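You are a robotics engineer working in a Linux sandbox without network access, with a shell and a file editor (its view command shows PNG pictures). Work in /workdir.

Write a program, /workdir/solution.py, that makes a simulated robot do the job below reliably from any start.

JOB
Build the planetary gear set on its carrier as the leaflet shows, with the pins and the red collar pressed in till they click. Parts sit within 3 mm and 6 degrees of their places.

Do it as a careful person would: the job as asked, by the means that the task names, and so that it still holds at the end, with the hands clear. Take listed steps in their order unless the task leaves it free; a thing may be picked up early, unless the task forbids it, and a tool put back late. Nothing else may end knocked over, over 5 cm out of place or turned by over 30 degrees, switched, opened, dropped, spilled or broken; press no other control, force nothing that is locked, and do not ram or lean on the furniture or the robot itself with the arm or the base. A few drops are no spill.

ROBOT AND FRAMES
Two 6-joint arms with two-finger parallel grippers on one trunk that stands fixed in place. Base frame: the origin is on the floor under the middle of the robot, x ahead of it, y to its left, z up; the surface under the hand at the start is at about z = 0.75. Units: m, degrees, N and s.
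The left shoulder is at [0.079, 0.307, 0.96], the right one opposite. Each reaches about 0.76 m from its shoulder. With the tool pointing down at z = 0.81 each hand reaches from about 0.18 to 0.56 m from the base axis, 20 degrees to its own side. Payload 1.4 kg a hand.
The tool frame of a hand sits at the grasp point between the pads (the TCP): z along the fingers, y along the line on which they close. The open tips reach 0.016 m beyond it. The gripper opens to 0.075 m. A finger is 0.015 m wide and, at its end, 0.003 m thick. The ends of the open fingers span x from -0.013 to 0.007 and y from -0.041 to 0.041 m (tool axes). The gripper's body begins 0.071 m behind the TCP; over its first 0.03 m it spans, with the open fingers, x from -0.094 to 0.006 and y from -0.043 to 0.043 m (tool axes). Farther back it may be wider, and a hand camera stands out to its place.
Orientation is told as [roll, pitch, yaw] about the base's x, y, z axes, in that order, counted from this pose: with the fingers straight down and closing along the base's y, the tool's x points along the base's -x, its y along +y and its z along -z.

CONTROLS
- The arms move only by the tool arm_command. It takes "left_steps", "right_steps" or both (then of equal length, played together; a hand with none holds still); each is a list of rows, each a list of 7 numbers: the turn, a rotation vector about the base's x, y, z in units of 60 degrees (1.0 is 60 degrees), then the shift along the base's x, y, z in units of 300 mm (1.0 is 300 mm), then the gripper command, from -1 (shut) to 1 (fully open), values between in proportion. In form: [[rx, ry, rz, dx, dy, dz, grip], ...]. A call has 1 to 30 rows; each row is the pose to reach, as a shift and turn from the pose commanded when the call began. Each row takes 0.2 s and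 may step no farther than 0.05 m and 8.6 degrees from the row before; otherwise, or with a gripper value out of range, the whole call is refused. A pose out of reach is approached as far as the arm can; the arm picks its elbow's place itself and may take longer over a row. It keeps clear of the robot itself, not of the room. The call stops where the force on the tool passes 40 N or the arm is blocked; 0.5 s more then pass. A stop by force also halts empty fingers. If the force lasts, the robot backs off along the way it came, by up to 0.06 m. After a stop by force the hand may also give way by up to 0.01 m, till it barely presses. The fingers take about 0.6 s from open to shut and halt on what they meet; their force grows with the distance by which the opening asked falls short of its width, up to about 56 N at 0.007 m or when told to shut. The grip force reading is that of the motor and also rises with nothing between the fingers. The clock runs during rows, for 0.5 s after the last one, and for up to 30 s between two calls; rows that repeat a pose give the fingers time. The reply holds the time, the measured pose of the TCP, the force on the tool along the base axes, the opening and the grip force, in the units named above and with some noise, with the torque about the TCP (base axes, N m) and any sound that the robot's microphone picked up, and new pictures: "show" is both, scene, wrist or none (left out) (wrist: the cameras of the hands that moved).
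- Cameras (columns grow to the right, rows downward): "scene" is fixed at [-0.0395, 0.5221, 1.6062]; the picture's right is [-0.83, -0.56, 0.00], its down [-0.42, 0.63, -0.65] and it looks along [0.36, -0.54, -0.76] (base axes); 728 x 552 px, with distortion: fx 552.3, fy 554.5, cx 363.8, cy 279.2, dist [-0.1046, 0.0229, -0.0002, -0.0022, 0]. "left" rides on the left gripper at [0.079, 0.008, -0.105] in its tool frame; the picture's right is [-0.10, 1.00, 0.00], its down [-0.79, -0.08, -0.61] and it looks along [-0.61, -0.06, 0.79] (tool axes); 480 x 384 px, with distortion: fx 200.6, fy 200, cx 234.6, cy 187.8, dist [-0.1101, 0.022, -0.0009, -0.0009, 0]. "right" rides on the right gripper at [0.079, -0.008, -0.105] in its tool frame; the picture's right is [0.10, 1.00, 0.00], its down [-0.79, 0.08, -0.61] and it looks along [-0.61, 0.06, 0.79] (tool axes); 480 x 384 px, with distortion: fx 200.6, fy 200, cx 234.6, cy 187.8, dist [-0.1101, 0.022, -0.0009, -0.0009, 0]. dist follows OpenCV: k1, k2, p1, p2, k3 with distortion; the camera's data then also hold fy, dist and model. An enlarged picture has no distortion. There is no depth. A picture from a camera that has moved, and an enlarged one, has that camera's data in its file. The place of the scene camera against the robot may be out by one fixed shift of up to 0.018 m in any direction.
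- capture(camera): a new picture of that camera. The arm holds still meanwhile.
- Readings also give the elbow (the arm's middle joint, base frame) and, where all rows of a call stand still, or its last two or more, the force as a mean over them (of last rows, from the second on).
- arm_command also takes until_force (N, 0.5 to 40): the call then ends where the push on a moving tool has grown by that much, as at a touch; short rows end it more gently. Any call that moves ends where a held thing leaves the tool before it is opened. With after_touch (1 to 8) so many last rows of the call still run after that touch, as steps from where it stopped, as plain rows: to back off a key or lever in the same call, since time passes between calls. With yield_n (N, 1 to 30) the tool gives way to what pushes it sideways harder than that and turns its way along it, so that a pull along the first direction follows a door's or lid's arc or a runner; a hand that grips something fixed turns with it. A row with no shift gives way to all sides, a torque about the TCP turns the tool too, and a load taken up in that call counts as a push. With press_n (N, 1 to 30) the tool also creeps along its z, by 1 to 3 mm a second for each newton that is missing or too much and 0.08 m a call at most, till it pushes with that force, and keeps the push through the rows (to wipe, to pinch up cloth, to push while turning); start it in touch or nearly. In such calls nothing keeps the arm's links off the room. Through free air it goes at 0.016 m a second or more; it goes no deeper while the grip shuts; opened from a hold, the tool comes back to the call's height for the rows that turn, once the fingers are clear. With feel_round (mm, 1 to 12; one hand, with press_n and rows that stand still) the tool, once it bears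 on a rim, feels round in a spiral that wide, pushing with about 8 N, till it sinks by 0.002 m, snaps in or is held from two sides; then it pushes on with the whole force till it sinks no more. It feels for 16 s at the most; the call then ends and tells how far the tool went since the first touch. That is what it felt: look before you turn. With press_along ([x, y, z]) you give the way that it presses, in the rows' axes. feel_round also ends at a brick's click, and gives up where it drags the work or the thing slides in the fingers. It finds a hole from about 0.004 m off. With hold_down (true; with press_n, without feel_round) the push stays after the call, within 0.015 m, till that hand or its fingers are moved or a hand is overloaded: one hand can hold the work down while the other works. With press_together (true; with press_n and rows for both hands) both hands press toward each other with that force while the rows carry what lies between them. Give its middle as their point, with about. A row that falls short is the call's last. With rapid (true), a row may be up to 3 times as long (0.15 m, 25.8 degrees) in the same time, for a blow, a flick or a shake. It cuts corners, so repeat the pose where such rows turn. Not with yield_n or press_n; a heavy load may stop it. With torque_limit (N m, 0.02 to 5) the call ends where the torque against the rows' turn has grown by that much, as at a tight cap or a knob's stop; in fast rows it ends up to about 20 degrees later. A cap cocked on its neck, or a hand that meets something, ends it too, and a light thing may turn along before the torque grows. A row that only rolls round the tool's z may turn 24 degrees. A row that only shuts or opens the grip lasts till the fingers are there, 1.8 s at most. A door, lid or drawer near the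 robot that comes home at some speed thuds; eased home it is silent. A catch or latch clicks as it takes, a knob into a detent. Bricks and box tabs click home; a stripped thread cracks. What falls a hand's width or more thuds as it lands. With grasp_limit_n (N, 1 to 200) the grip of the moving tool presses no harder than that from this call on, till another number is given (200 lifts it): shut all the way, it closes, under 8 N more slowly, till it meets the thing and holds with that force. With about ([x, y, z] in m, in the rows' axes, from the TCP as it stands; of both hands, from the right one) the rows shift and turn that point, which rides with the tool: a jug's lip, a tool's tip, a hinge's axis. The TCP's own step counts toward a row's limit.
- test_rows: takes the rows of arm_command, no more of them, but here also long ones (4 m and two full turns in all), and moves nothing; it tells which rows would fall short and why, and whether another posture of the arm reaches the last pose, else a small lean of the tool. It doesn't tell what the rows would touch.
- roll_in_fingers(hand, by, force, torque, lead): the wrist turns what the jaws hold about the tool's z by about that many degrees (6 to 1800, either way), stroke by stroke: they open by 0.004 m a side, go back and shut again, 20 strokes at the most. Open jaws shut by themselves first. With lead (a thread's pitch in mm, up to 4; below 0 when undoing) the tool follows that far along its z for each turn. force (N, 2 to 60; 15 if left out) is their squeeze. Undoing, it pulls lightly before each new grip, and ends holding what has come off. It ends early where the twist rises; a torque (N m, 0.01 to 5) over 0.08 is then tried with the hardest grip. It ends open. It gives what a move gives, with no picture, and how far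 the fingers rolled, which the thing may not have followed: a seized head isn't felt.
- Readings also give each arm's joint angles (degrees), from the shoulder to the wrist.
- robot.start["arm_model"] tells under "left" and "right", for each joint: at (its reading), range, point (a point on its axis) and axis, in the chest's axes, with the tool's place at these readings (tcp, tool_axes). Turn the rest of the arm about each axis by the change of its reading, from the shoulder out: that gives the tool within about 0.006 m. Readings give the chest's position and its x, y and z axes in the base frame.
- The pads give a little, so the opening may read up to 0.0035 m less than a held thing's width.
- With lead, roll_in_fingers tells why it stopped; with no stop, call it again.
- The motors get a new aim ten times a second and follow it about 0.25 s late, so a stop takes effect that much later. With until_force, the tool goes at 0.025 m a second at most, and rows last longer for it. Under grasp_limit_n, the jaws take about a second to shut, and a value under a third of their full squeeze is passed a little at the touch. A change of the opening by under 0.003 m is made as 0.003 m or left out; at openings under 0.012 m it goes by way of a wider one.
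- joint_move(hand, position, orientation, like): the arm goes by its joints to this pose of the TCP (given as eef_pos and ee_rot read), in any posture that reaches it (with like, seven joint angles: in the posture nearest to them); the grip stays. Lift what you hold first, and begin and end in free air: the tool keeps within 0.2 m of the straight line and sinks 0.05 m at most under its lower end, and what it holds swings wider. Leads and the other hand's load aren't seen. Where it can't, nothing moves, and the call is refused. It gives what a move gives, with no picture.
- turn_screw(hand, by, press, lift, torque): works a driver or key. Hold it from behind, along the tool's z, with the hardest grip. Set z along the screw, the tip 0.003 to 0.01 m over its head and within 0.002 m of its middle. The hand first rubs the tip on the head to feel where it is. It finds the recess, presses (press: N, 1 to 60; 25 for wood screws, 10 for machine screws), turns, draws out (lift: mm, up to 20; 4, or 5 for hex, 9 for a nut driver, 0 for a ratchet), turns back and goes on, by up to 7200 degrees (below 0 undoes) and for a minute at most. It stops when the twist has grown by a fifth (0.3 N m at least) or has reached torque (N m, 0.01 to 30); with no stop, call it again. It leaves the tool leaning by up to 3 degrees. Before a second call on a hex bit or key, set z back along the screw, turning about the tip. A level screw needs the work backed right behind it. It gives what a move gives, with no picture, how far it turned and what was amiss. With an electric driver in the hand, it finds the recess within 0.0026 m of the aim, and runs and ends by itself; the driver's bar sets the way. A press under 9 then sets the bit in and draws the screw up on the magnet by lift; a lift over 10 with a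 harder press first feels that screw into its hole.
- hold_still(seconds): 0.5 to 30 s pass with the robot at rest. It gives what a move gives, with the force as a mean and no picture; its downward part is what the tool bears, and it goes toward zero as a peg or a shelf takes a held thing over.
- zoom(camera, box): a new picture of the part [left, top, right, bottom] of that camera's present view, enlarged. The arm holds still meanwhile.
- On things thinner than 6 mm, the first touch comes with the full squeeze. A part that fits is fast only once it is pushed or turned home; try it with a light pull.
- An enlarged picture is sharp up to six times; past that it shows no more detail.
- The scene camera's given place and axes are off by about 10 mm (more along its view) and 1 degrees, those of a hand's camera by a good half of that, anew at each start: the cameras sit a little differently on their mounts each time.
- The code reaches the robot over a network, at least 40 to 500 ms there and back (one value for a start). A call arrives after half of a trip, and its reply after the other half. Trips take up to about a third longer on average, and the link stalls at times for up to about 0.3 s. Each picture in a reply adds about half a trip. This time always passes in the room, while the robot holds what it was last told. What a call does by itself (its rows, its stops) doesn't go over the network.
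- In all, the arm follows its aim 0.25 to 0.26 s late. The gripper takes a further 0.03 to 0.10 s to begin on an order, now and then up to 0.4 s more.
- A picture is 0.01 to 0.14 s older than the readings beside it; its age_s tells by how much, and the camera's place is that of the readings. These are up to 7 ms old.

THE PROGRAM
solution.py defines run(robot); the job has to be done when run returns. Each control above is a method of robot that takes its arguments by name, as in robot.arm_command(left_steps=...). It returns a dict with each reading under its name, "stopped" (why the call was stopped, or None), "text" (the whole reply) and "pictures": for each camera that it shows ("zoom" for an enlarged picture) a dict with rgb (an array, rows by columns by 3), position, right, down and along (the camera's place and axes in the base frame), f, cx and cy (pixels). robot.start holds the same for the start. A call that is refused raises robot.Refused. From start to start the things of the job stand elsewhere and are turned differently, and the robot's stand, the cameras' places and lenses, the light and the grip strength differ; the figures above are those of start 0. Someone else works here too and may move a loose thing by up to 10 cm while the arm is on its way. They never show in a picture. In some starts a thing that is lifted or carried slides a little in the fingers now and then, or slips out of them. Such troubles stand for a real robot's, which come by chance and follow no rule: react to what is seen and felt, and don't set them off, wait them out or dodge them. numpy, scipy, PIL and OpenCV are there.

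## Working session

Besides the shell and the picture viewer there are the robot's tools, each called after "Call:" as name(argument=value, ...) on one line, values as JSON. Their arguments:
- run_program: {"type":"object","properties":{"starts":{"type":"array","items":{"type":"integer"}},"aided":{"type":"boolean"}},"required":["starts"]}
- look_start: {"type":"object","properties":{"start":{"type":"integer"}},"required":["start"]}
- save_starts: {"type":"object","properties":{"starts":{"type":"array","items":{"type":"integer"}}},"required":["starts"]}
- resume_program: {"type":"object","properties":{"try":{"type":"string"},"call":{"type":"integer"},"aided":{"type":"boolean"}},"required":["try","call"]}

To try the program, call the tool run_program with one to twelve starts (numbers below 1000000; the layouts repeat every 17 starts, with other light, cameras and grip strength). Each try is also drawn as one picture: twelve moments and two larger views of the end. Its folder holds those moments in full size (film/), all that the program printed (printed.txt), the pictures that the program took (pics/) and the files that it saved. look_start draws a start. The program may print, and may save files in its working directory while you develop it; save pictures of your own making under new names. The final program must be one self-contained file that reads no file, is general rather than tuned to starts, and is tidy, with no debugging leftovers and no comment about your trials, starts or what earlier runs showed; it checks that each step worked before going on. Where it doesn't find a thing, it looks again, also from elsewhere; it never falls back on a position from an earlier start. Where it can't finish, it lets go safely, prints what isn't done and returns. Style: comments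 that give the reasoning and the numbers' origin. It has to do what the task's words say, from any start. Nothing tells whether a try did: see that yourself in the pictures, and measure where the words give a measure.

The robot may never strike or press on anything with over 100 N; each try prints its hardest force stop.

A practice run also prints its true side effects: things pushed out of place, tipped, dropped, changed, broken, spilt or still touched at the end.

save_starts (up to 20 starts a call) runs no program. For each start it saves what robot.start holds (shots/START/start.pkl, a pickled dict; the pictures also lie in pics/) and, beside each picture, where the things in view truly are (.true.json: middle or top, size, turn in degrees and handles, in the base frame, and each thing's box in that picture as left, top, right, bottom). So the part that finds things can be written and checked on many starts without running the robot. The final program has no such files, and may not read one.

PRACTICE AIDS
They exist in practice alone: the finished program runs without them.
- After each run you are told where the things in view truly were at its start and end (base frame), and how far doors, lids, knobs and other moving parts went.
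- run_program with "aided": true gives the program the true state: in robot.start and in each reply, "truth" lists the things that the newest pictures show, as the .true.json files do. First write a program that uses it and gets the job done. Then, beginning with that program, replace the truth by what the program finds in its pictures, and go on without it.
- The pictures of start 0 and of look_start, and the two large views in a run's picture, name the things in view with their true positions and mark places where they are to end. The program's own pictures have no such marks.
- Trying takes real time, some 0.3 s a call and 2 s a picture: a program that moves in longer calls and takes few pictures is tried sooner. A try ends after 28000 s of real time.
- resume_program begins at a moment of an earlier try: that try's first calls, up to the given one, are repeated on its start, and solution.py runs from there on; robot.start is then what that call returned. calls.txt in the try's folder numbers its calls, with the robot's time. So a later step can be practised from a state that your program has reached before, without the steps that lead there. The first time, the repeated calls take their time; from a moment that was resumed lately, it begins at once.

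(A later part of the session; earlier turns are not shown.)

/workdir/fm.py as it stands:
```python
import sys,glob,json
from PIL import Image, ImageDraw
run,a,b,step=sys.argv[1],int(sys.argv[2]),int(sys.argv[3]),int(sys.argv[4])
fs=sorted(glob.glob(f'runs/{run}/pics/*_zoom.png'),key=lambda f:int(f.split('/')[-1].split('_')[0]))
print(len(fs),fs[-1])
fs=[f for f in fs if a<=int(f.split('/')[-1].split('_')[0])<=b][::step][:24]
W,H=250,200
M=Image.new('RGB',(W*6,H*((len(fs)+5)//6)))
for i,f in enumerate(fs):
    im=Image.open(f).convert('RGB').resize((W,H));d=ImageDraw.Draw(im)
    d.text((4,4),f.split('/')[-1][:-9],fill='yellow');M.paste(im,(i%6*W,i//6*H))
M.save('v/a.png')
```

View /workdir/runs/049_start222/film.png

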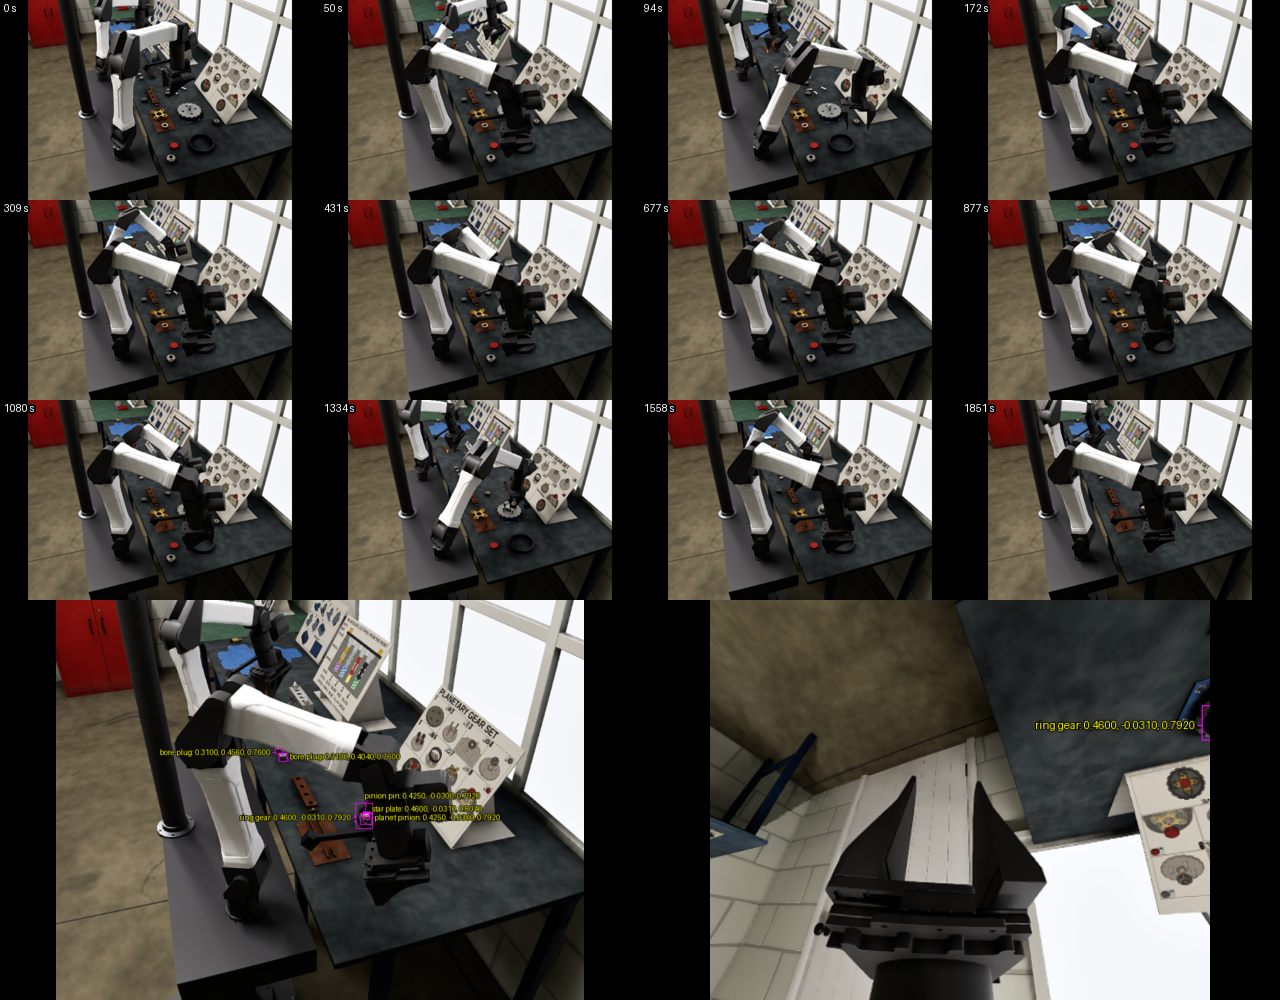

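```bash
cd /workdir && python3 fm.py 049_start222 900 1000 1 && cp v/a.png v/end222.png; for s in 216 217 219 221 222 224 226 228 230 235; do echo "== $s"; awk '{print $4}' runs/049_start$s/calls.txt | sort | uniq -c | tr '\n' ' '; echo; done; grep -n "def " solution.py | head -150
```

```text
198 runs/049_start222/pics/1039_zoom.png
== 216
    813 arm_command      22 test_rows     193 zoom 
== 217
    778 arm_command      24 test_rows     205 zoom 
== 219
    762 arm_command       2 joint_move      20 test_rows     195 zoom 
== 221
    994 arm_command       1 joint_move      29 test_rows     262 zoom 
== 222
    767 arm_command       1 joint_move      20 test_rows     198 zoom 
== 224
    844 arm_command       6 joint_move      22 test_rows     205 zoom 
== 226
    979 arm_command       6 joint_move      26 test_rows     242 zoom 
== 228
    883 arm_command       3 joint_move      24 test_rows     217 zoom 
== 230
    778 arm_command       4 joint_move      20 test_rows     202 zoom 
== 235
    852 arm_command       1 joint_move      26 test_rows     205 zoom 
30:def norm(v):
34:def unit(v):
38:def wrap(angle, period=2 * np.pi):
42:def heading(angle):
47:def shift(v):
54:def spin(axis, angle):
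64:def twist(v):
71:def untwist(T):
75:def inv(T):
79:def place_of(T):
83:def yaw_of(T):
87:def tilt_of(T):
91:def apply(T, points):
96:def upright(place, yaw=0.0):
100:def tool_pose(place, yaw, lean):
105:def change(A, B):
110:def moved(T, step):
129:def read_pose(reply, side):
135:def frame(origin, axes):
143:def picture_pose(picture):
151:    def __init__(self, start, side):
168:    def frames(self, q):
175:    def pose(self, q):
178:    def jacobian(self, q):
184:    def solve(self, T):
200:def joint_errors(q, errors):
217:    def __init__(self, robot, side):
232:    def take_reading(self, reply):
242:    def tool(self, q=None, errors=None):
247:    def mount(self, errors=None):
250:    def camera(self, q=None, errors=None):
253:    def joints(self, T):
257:    def leeway(self, T):
266:    def load(self):
269:    def command_for(self, q, push=0.0):
279:    def rows(self, aims):
286:    def send(self, aims, **options):
297:    def play(self, aims):
311:    def follow(self, path, pace=1.0):
323:    def go(self, goal, pace=0.5):
330:    def correct(self, goal):
338:    def relax(self):
351:    def push(self, goal, force):
359:    def feel_in(self, force):
364:    def grip(self, opening):
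368:    def look(self, point, radius):
393:def project(lens, seen):
409:    def __init__(self, picture, hand, target):
415:    def refresh(self):
420:    def pixels(self, points):
423:    def inside(self, pixels, border=3):
427:    def behind_fingers(self, points, margin=1.0):
440:    def sample(self, pixels):
446:def edge_rows(points, along, outward, colour):
451:def arc(radius, z, count, colour, centre=(0, 0), span=(0, 2 * np.pi)):
457:def segment(a, b, count, outward, colour):
463:def flanks(radius, low, high, count, eye, colour):
472:def bore(radius, top, chamfer, count, eye, centre=(0, 0)):
479:def silhouette(profile, count, eye, colour):
496:def behind_cylinder(points, eye, radius, low, high):
505:def trace(view, edges, pose, reach):
532:    def __init__(self, view, pose, edges, agree):
538:def belief_of(shifts, turns, frame=np.eye(4)):
545:def keeping_distance(belief, ray):
552:def refine(view, outline, pose, belief, prior=None, reaches=(6, 4, 3, 2, 2)):
585:def search(view, outline, poses, reach, level=False, count=1):
599:    def flatten(points):
639:def doubled(v):
665:    def __init__(self, name, edges, solids, hold=(0, 0, 0), weight=0, teeth=None, hollow=0):
671:    def seen_from(self, eye, pose):
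675:def carrier_edges(eye, pose):
690:def pin_edges(eye, pose):
717:def socket_end(view, pose):
728:def bearing_edges(eye, pose):
732:def lit_side(radius, inner, low, high, eye, pose):
744:def sun_edges(eye, pose):
756:def pinion_edges(eye, pose):
762:def ring_edges(eye, pose):
770:def star_edges(eye, pose):
784:def collar_edges(eye, pose):
791:def upper_end(view, shape, pose):
814:    def __init__(self, shape, pose):
824:    def middle(self):
828:    def stands(self):
832:    def lies(self):
836:    def up(self):
840:    def clashes(self, other):
846:    def flipped(self):
849:    def rims(self):
854:    def hides(self, points, eye):
865:def finger_edges(gap):
877:def hand_hull(opening, camera):
904:def off_plate(points):
908:def behind_plate(points, eye):
916:def disc(radius):
920:def regions(view):
937:    def __init__(self):
951:    def of_kind(self, shape):
954:    def cells(self, points):
958:    def footprint(self, points):
963:    def take_in(self, views):
983:    def map_clutter(self):
1010:    def rails(self, part):
1021:    def relief(self, without=(), margin=2):
1035:    def crowding(self, part):
1042:        def cost(points):
1048:    def hidden(self, view, points, without):
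1056:    def outline(self, view, shape, without=()):
1058:        def visible(pose):
1063:    def teeth(self, view, shape, pose, without=()):
1082:def grid(*axes):
1090:    def __init__(self, robot, side, bench):
1095:    def bearing(self, point):
1098:    def hull(self, opening=None):
1104:    def raised(self, q, height):
1112:    def route(self, end):
1129:    def travel(self, goal):
1145:    def reaches(self, goal):
1152:    def park(self):
1157:    def viewpoints(self, point, distance, sides=(Z,)):
1179:    def face(self, point, distance, choice=0, sides=(Z,)):
1187:    def inspect(self, point, radius, distance, choice=0, sides=(Z,)):
1191:def spread_out(things, places, count):
1207:def on_bench(place, yaw=0.0, height=0.0):
1211:def lying_poses(shape, place):
1216:def resting_poses(shape, place):
1225:def tumbled_poses(shape, place):
1232:def fallen_poses(shape, place, heights):
1246:def leaning_poses(shape, centre, bearing):
1254:def resting_belief(shape, reach):
1261:def examine(bench, view, shape, pose, belief, without=(), prior=None):
1278:def locate(bench, view, part, poses, reach, belief):
1285:def merit_of(shape, fit, missed):
1295:def discover(bench, shape, views, poses_at=resting_poses, least=0.6, missed=()):
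1319:def sweep(hand, offset=0):
1332:def find_carrier(bench, view, place, reach, yaws):
1340:def find_fingers(hand):
1352:def calibrate(hands, fits, tips, carrier):
1359:    def misses(x):
1376:def set_up(hands, bench, carrier):
1398:def survey(hands, bench, offset):
1434:    def pose(self, part):
1438:    def opening(self):
1442:def grasps(part):
1474:def attitudes(shape, in_hand):
1493:    def strain(self, poses, opening, crowding, extra=0.0):
1515:    def best_goal(self, in_hand, width, goals_for, crowding):
1521:    def plan(self, part, goals_for, crowding):
1544:    def sink(self, goal, heights, up=Z):
1559:    def rise(self, height, up=Z):
```

```bash
cd /workdir && python3 fm.py 049_start222 900 1100 1
```

```text
198 runs/049_start222/pics/1039_zoom.png
```

View /workdir/v/a.png

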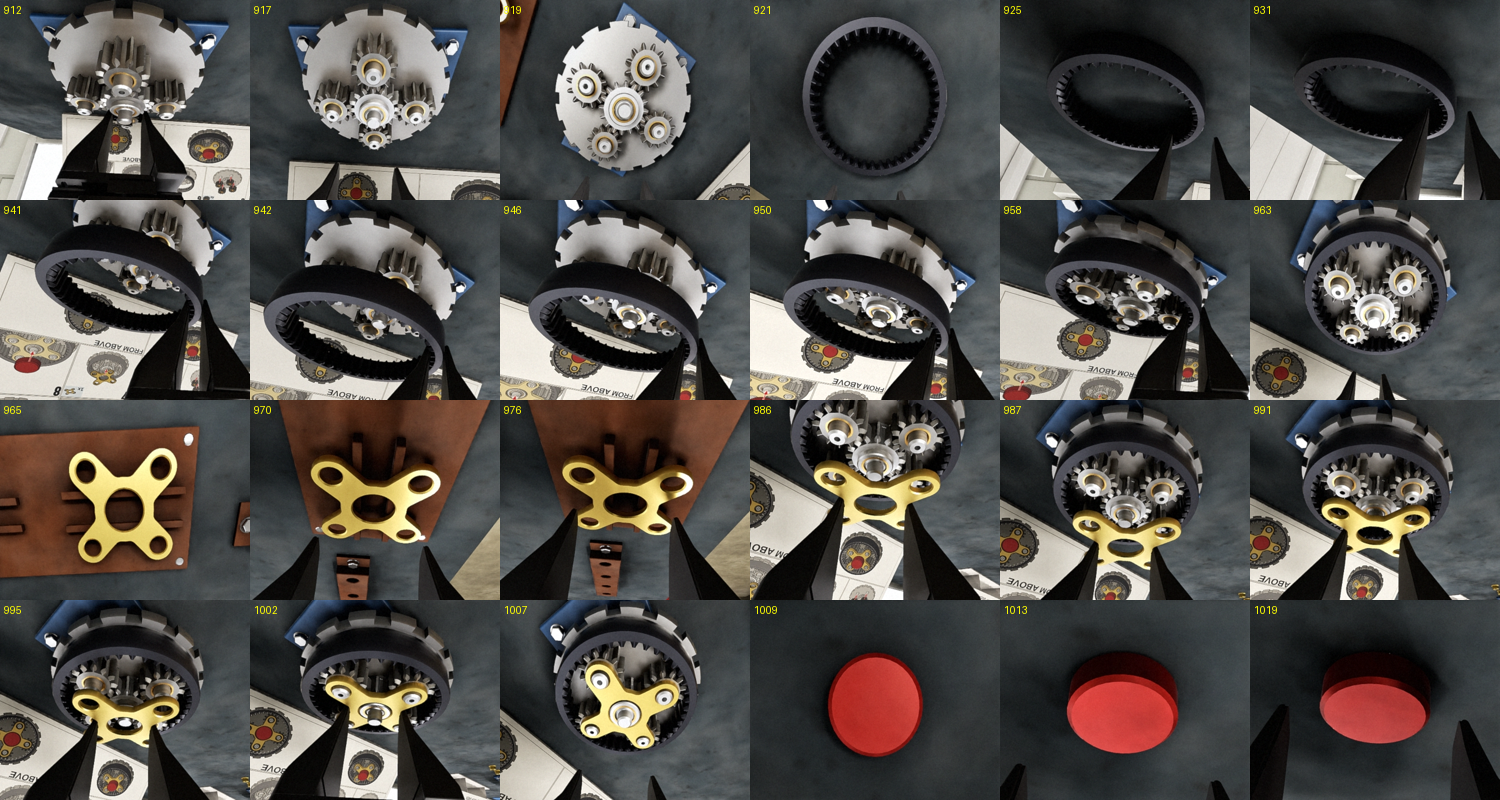

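```bash
cd /workdir && cat > fm2.py <<'E'
import sys,glob
from PIL import Image, ImageDraw
run,skip,n,out=sys.argv[1],int(sys.argv[2]),int(sys.argv[3]),sys.argv[4]
fs=sorted(glob.glob(f'runs/{run}/pics/*_zoom.png'),key=lambda f:int(f.split('/')[-1].split('_')[0]))
fs=fs[skip:skip+n]
W,H=150,120;C=12
M=Image.new('RGB',(W*C,H*((len(fs)+C-1)//C)))
for i,f in enumerate(fs):
    im=Image.open(f).convert('RGB').resize((W,H));d=ImageDraw.Draw(im)
    d.text((4,4),f.split('/')[-1][:-9],fill='yellow');M.paste(im,(i%C*W,i//C*H))
M.save(out)
E
python3 fm2.py 049_start221 45 110 v/m221a.png; python3 fm2.py 049_start221 155 110 v/m221b.png; python3 fm2.py 049_start226 45 100 v/m226a.png; python3 fm2.py 049_start226 145 100 v/m226b.png; grep -n "print(" solution.py
```

```text
958:    def footprint(self, points):
989:                mask = self.footprint(np.vstack(part.rims())).astype(np.uint8)
1027:                    mask = self.footprint(rim)
1030:                        mask &= ~self.footprint(part.middle + inner * (rim - part.middle))
2119:        print('Not in place: ' + ', '.join(left) if left else 'The gear set is built.')
2129:        print('Stopped:', setback.args[0])
```

View /workdir/v/m221a.png

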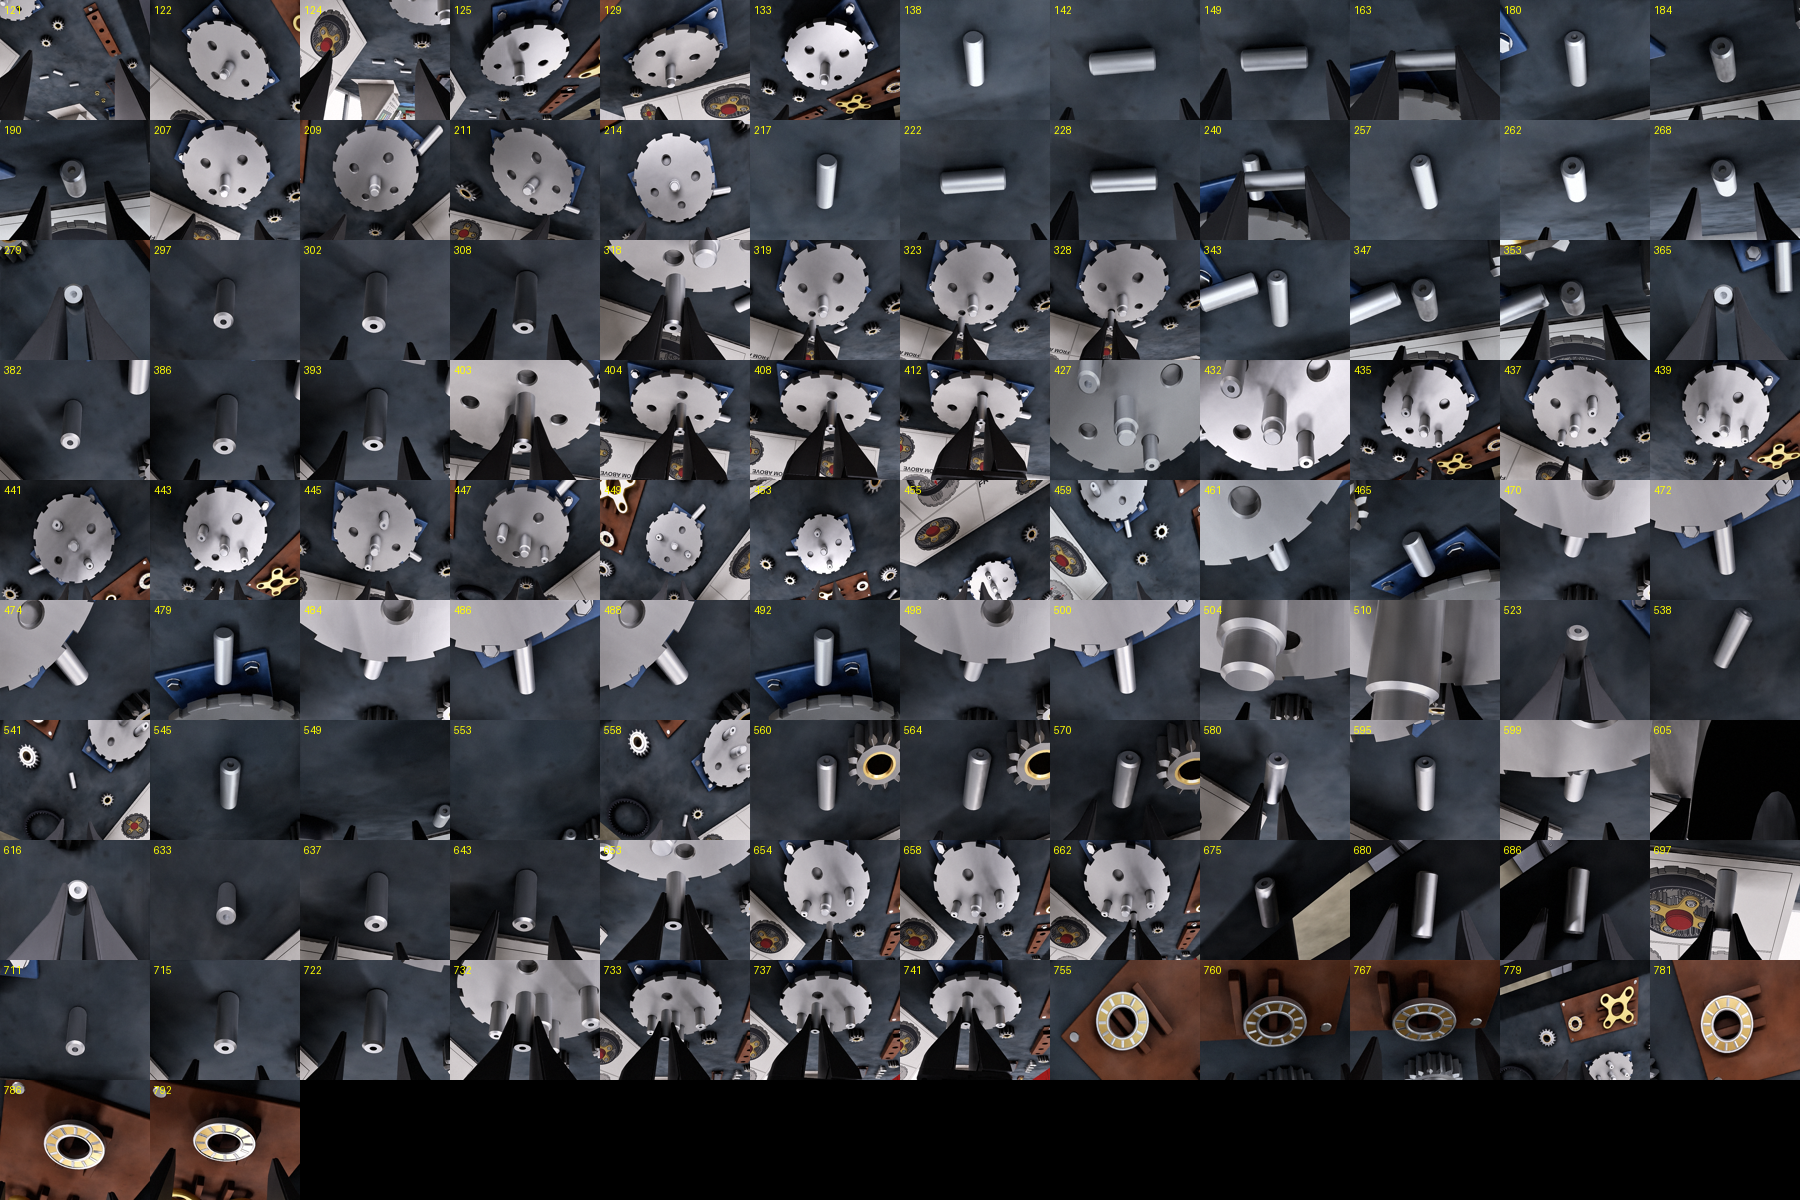

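View /workdir/v/m221b.png

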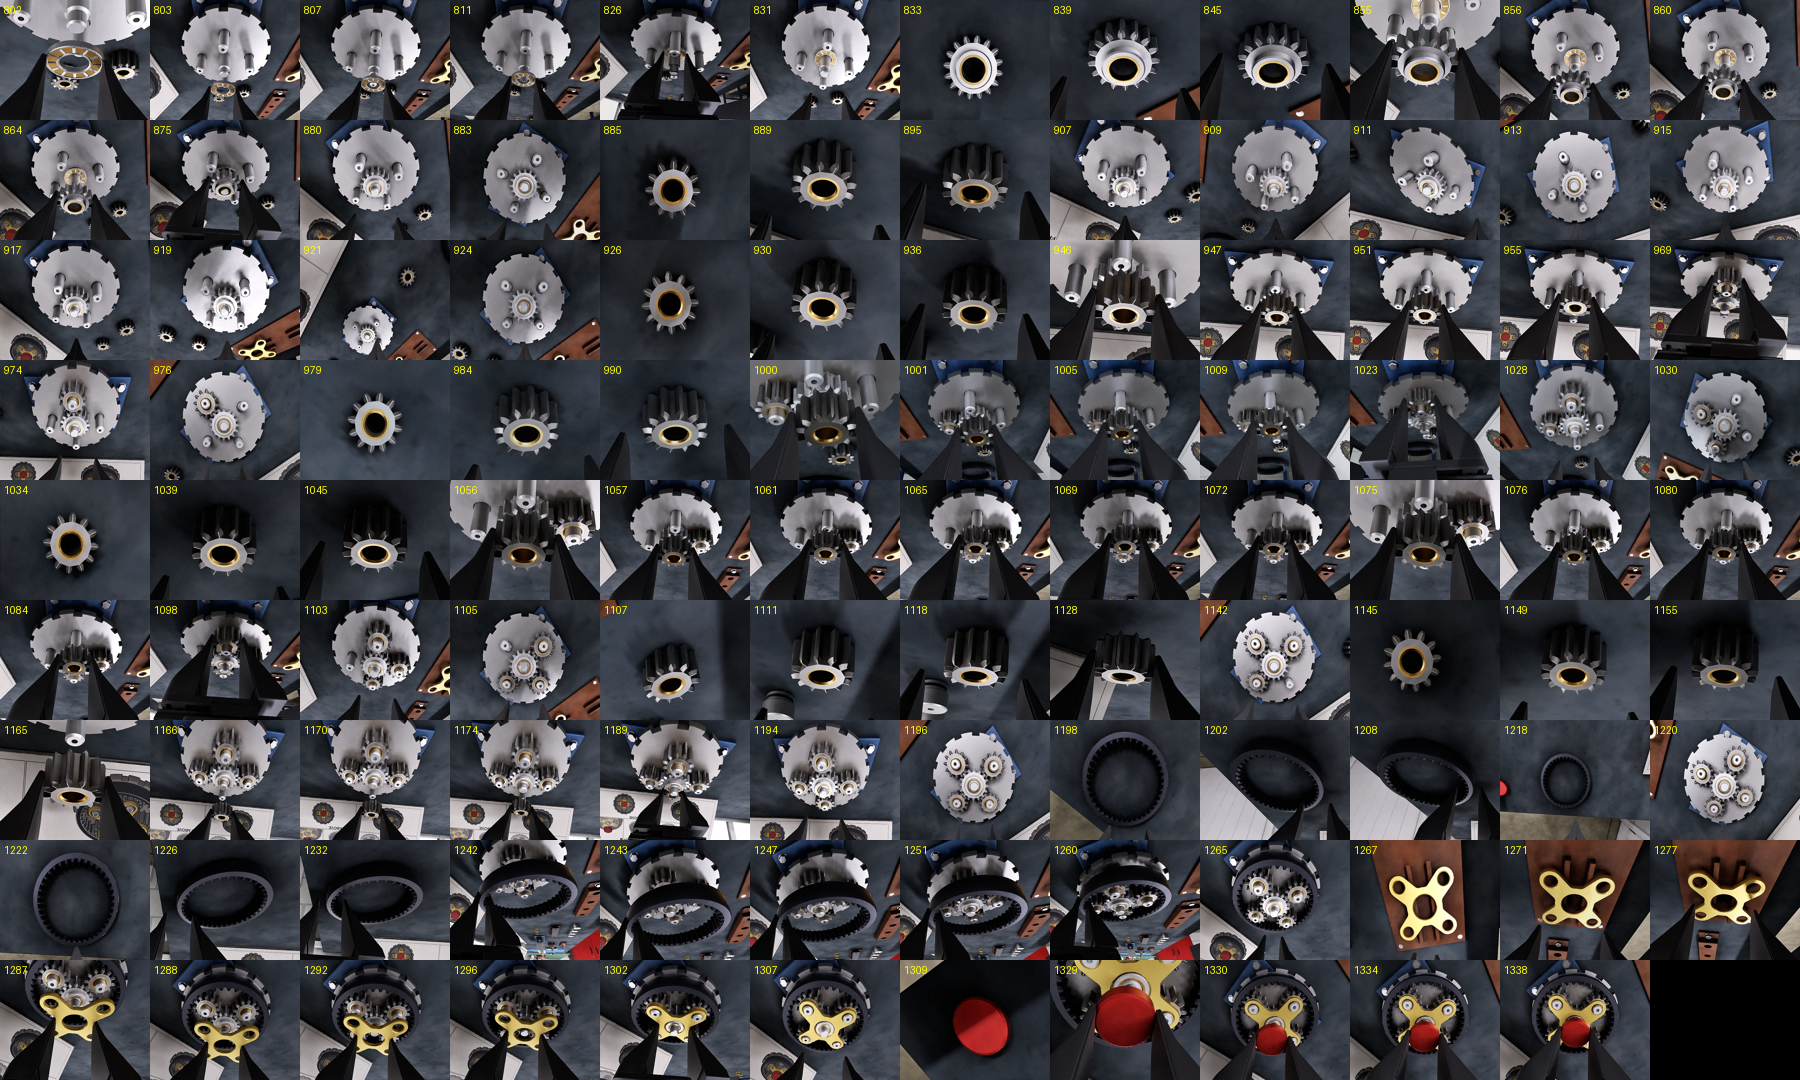

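```bash
cd /workdir && cat > fm3.py <<'E'
import sys,glob
from PIL import Image, ImageDraw
for s in sys.argv[1:]:
    fs=sorted(glob.glob(f'runs/049_start{s}/pics/*_zoom.png'),key=lambda f:int(f.split('/')[-1].split('_')[0]))[44:]
    W,H=115,92;C=16
    M=Image.new('RGB',(W*C,H*((len(fs)+C-1)//C)))
    for i,f in enumerate(fs):
        im=Image.open(f).convert('RGB').resize((W,H));d=ImageDraw.Draw(im)
        d.text((3,2),f.split('/')[-1][:-9],fill='yellow');M.paste(im,(i%C*W,i//C*H))
    M.save(f'v/all{s}.png')
E
python3 fm3.py 216 217 219 222 224 226 228 230 235
```

```text
(no output)
```

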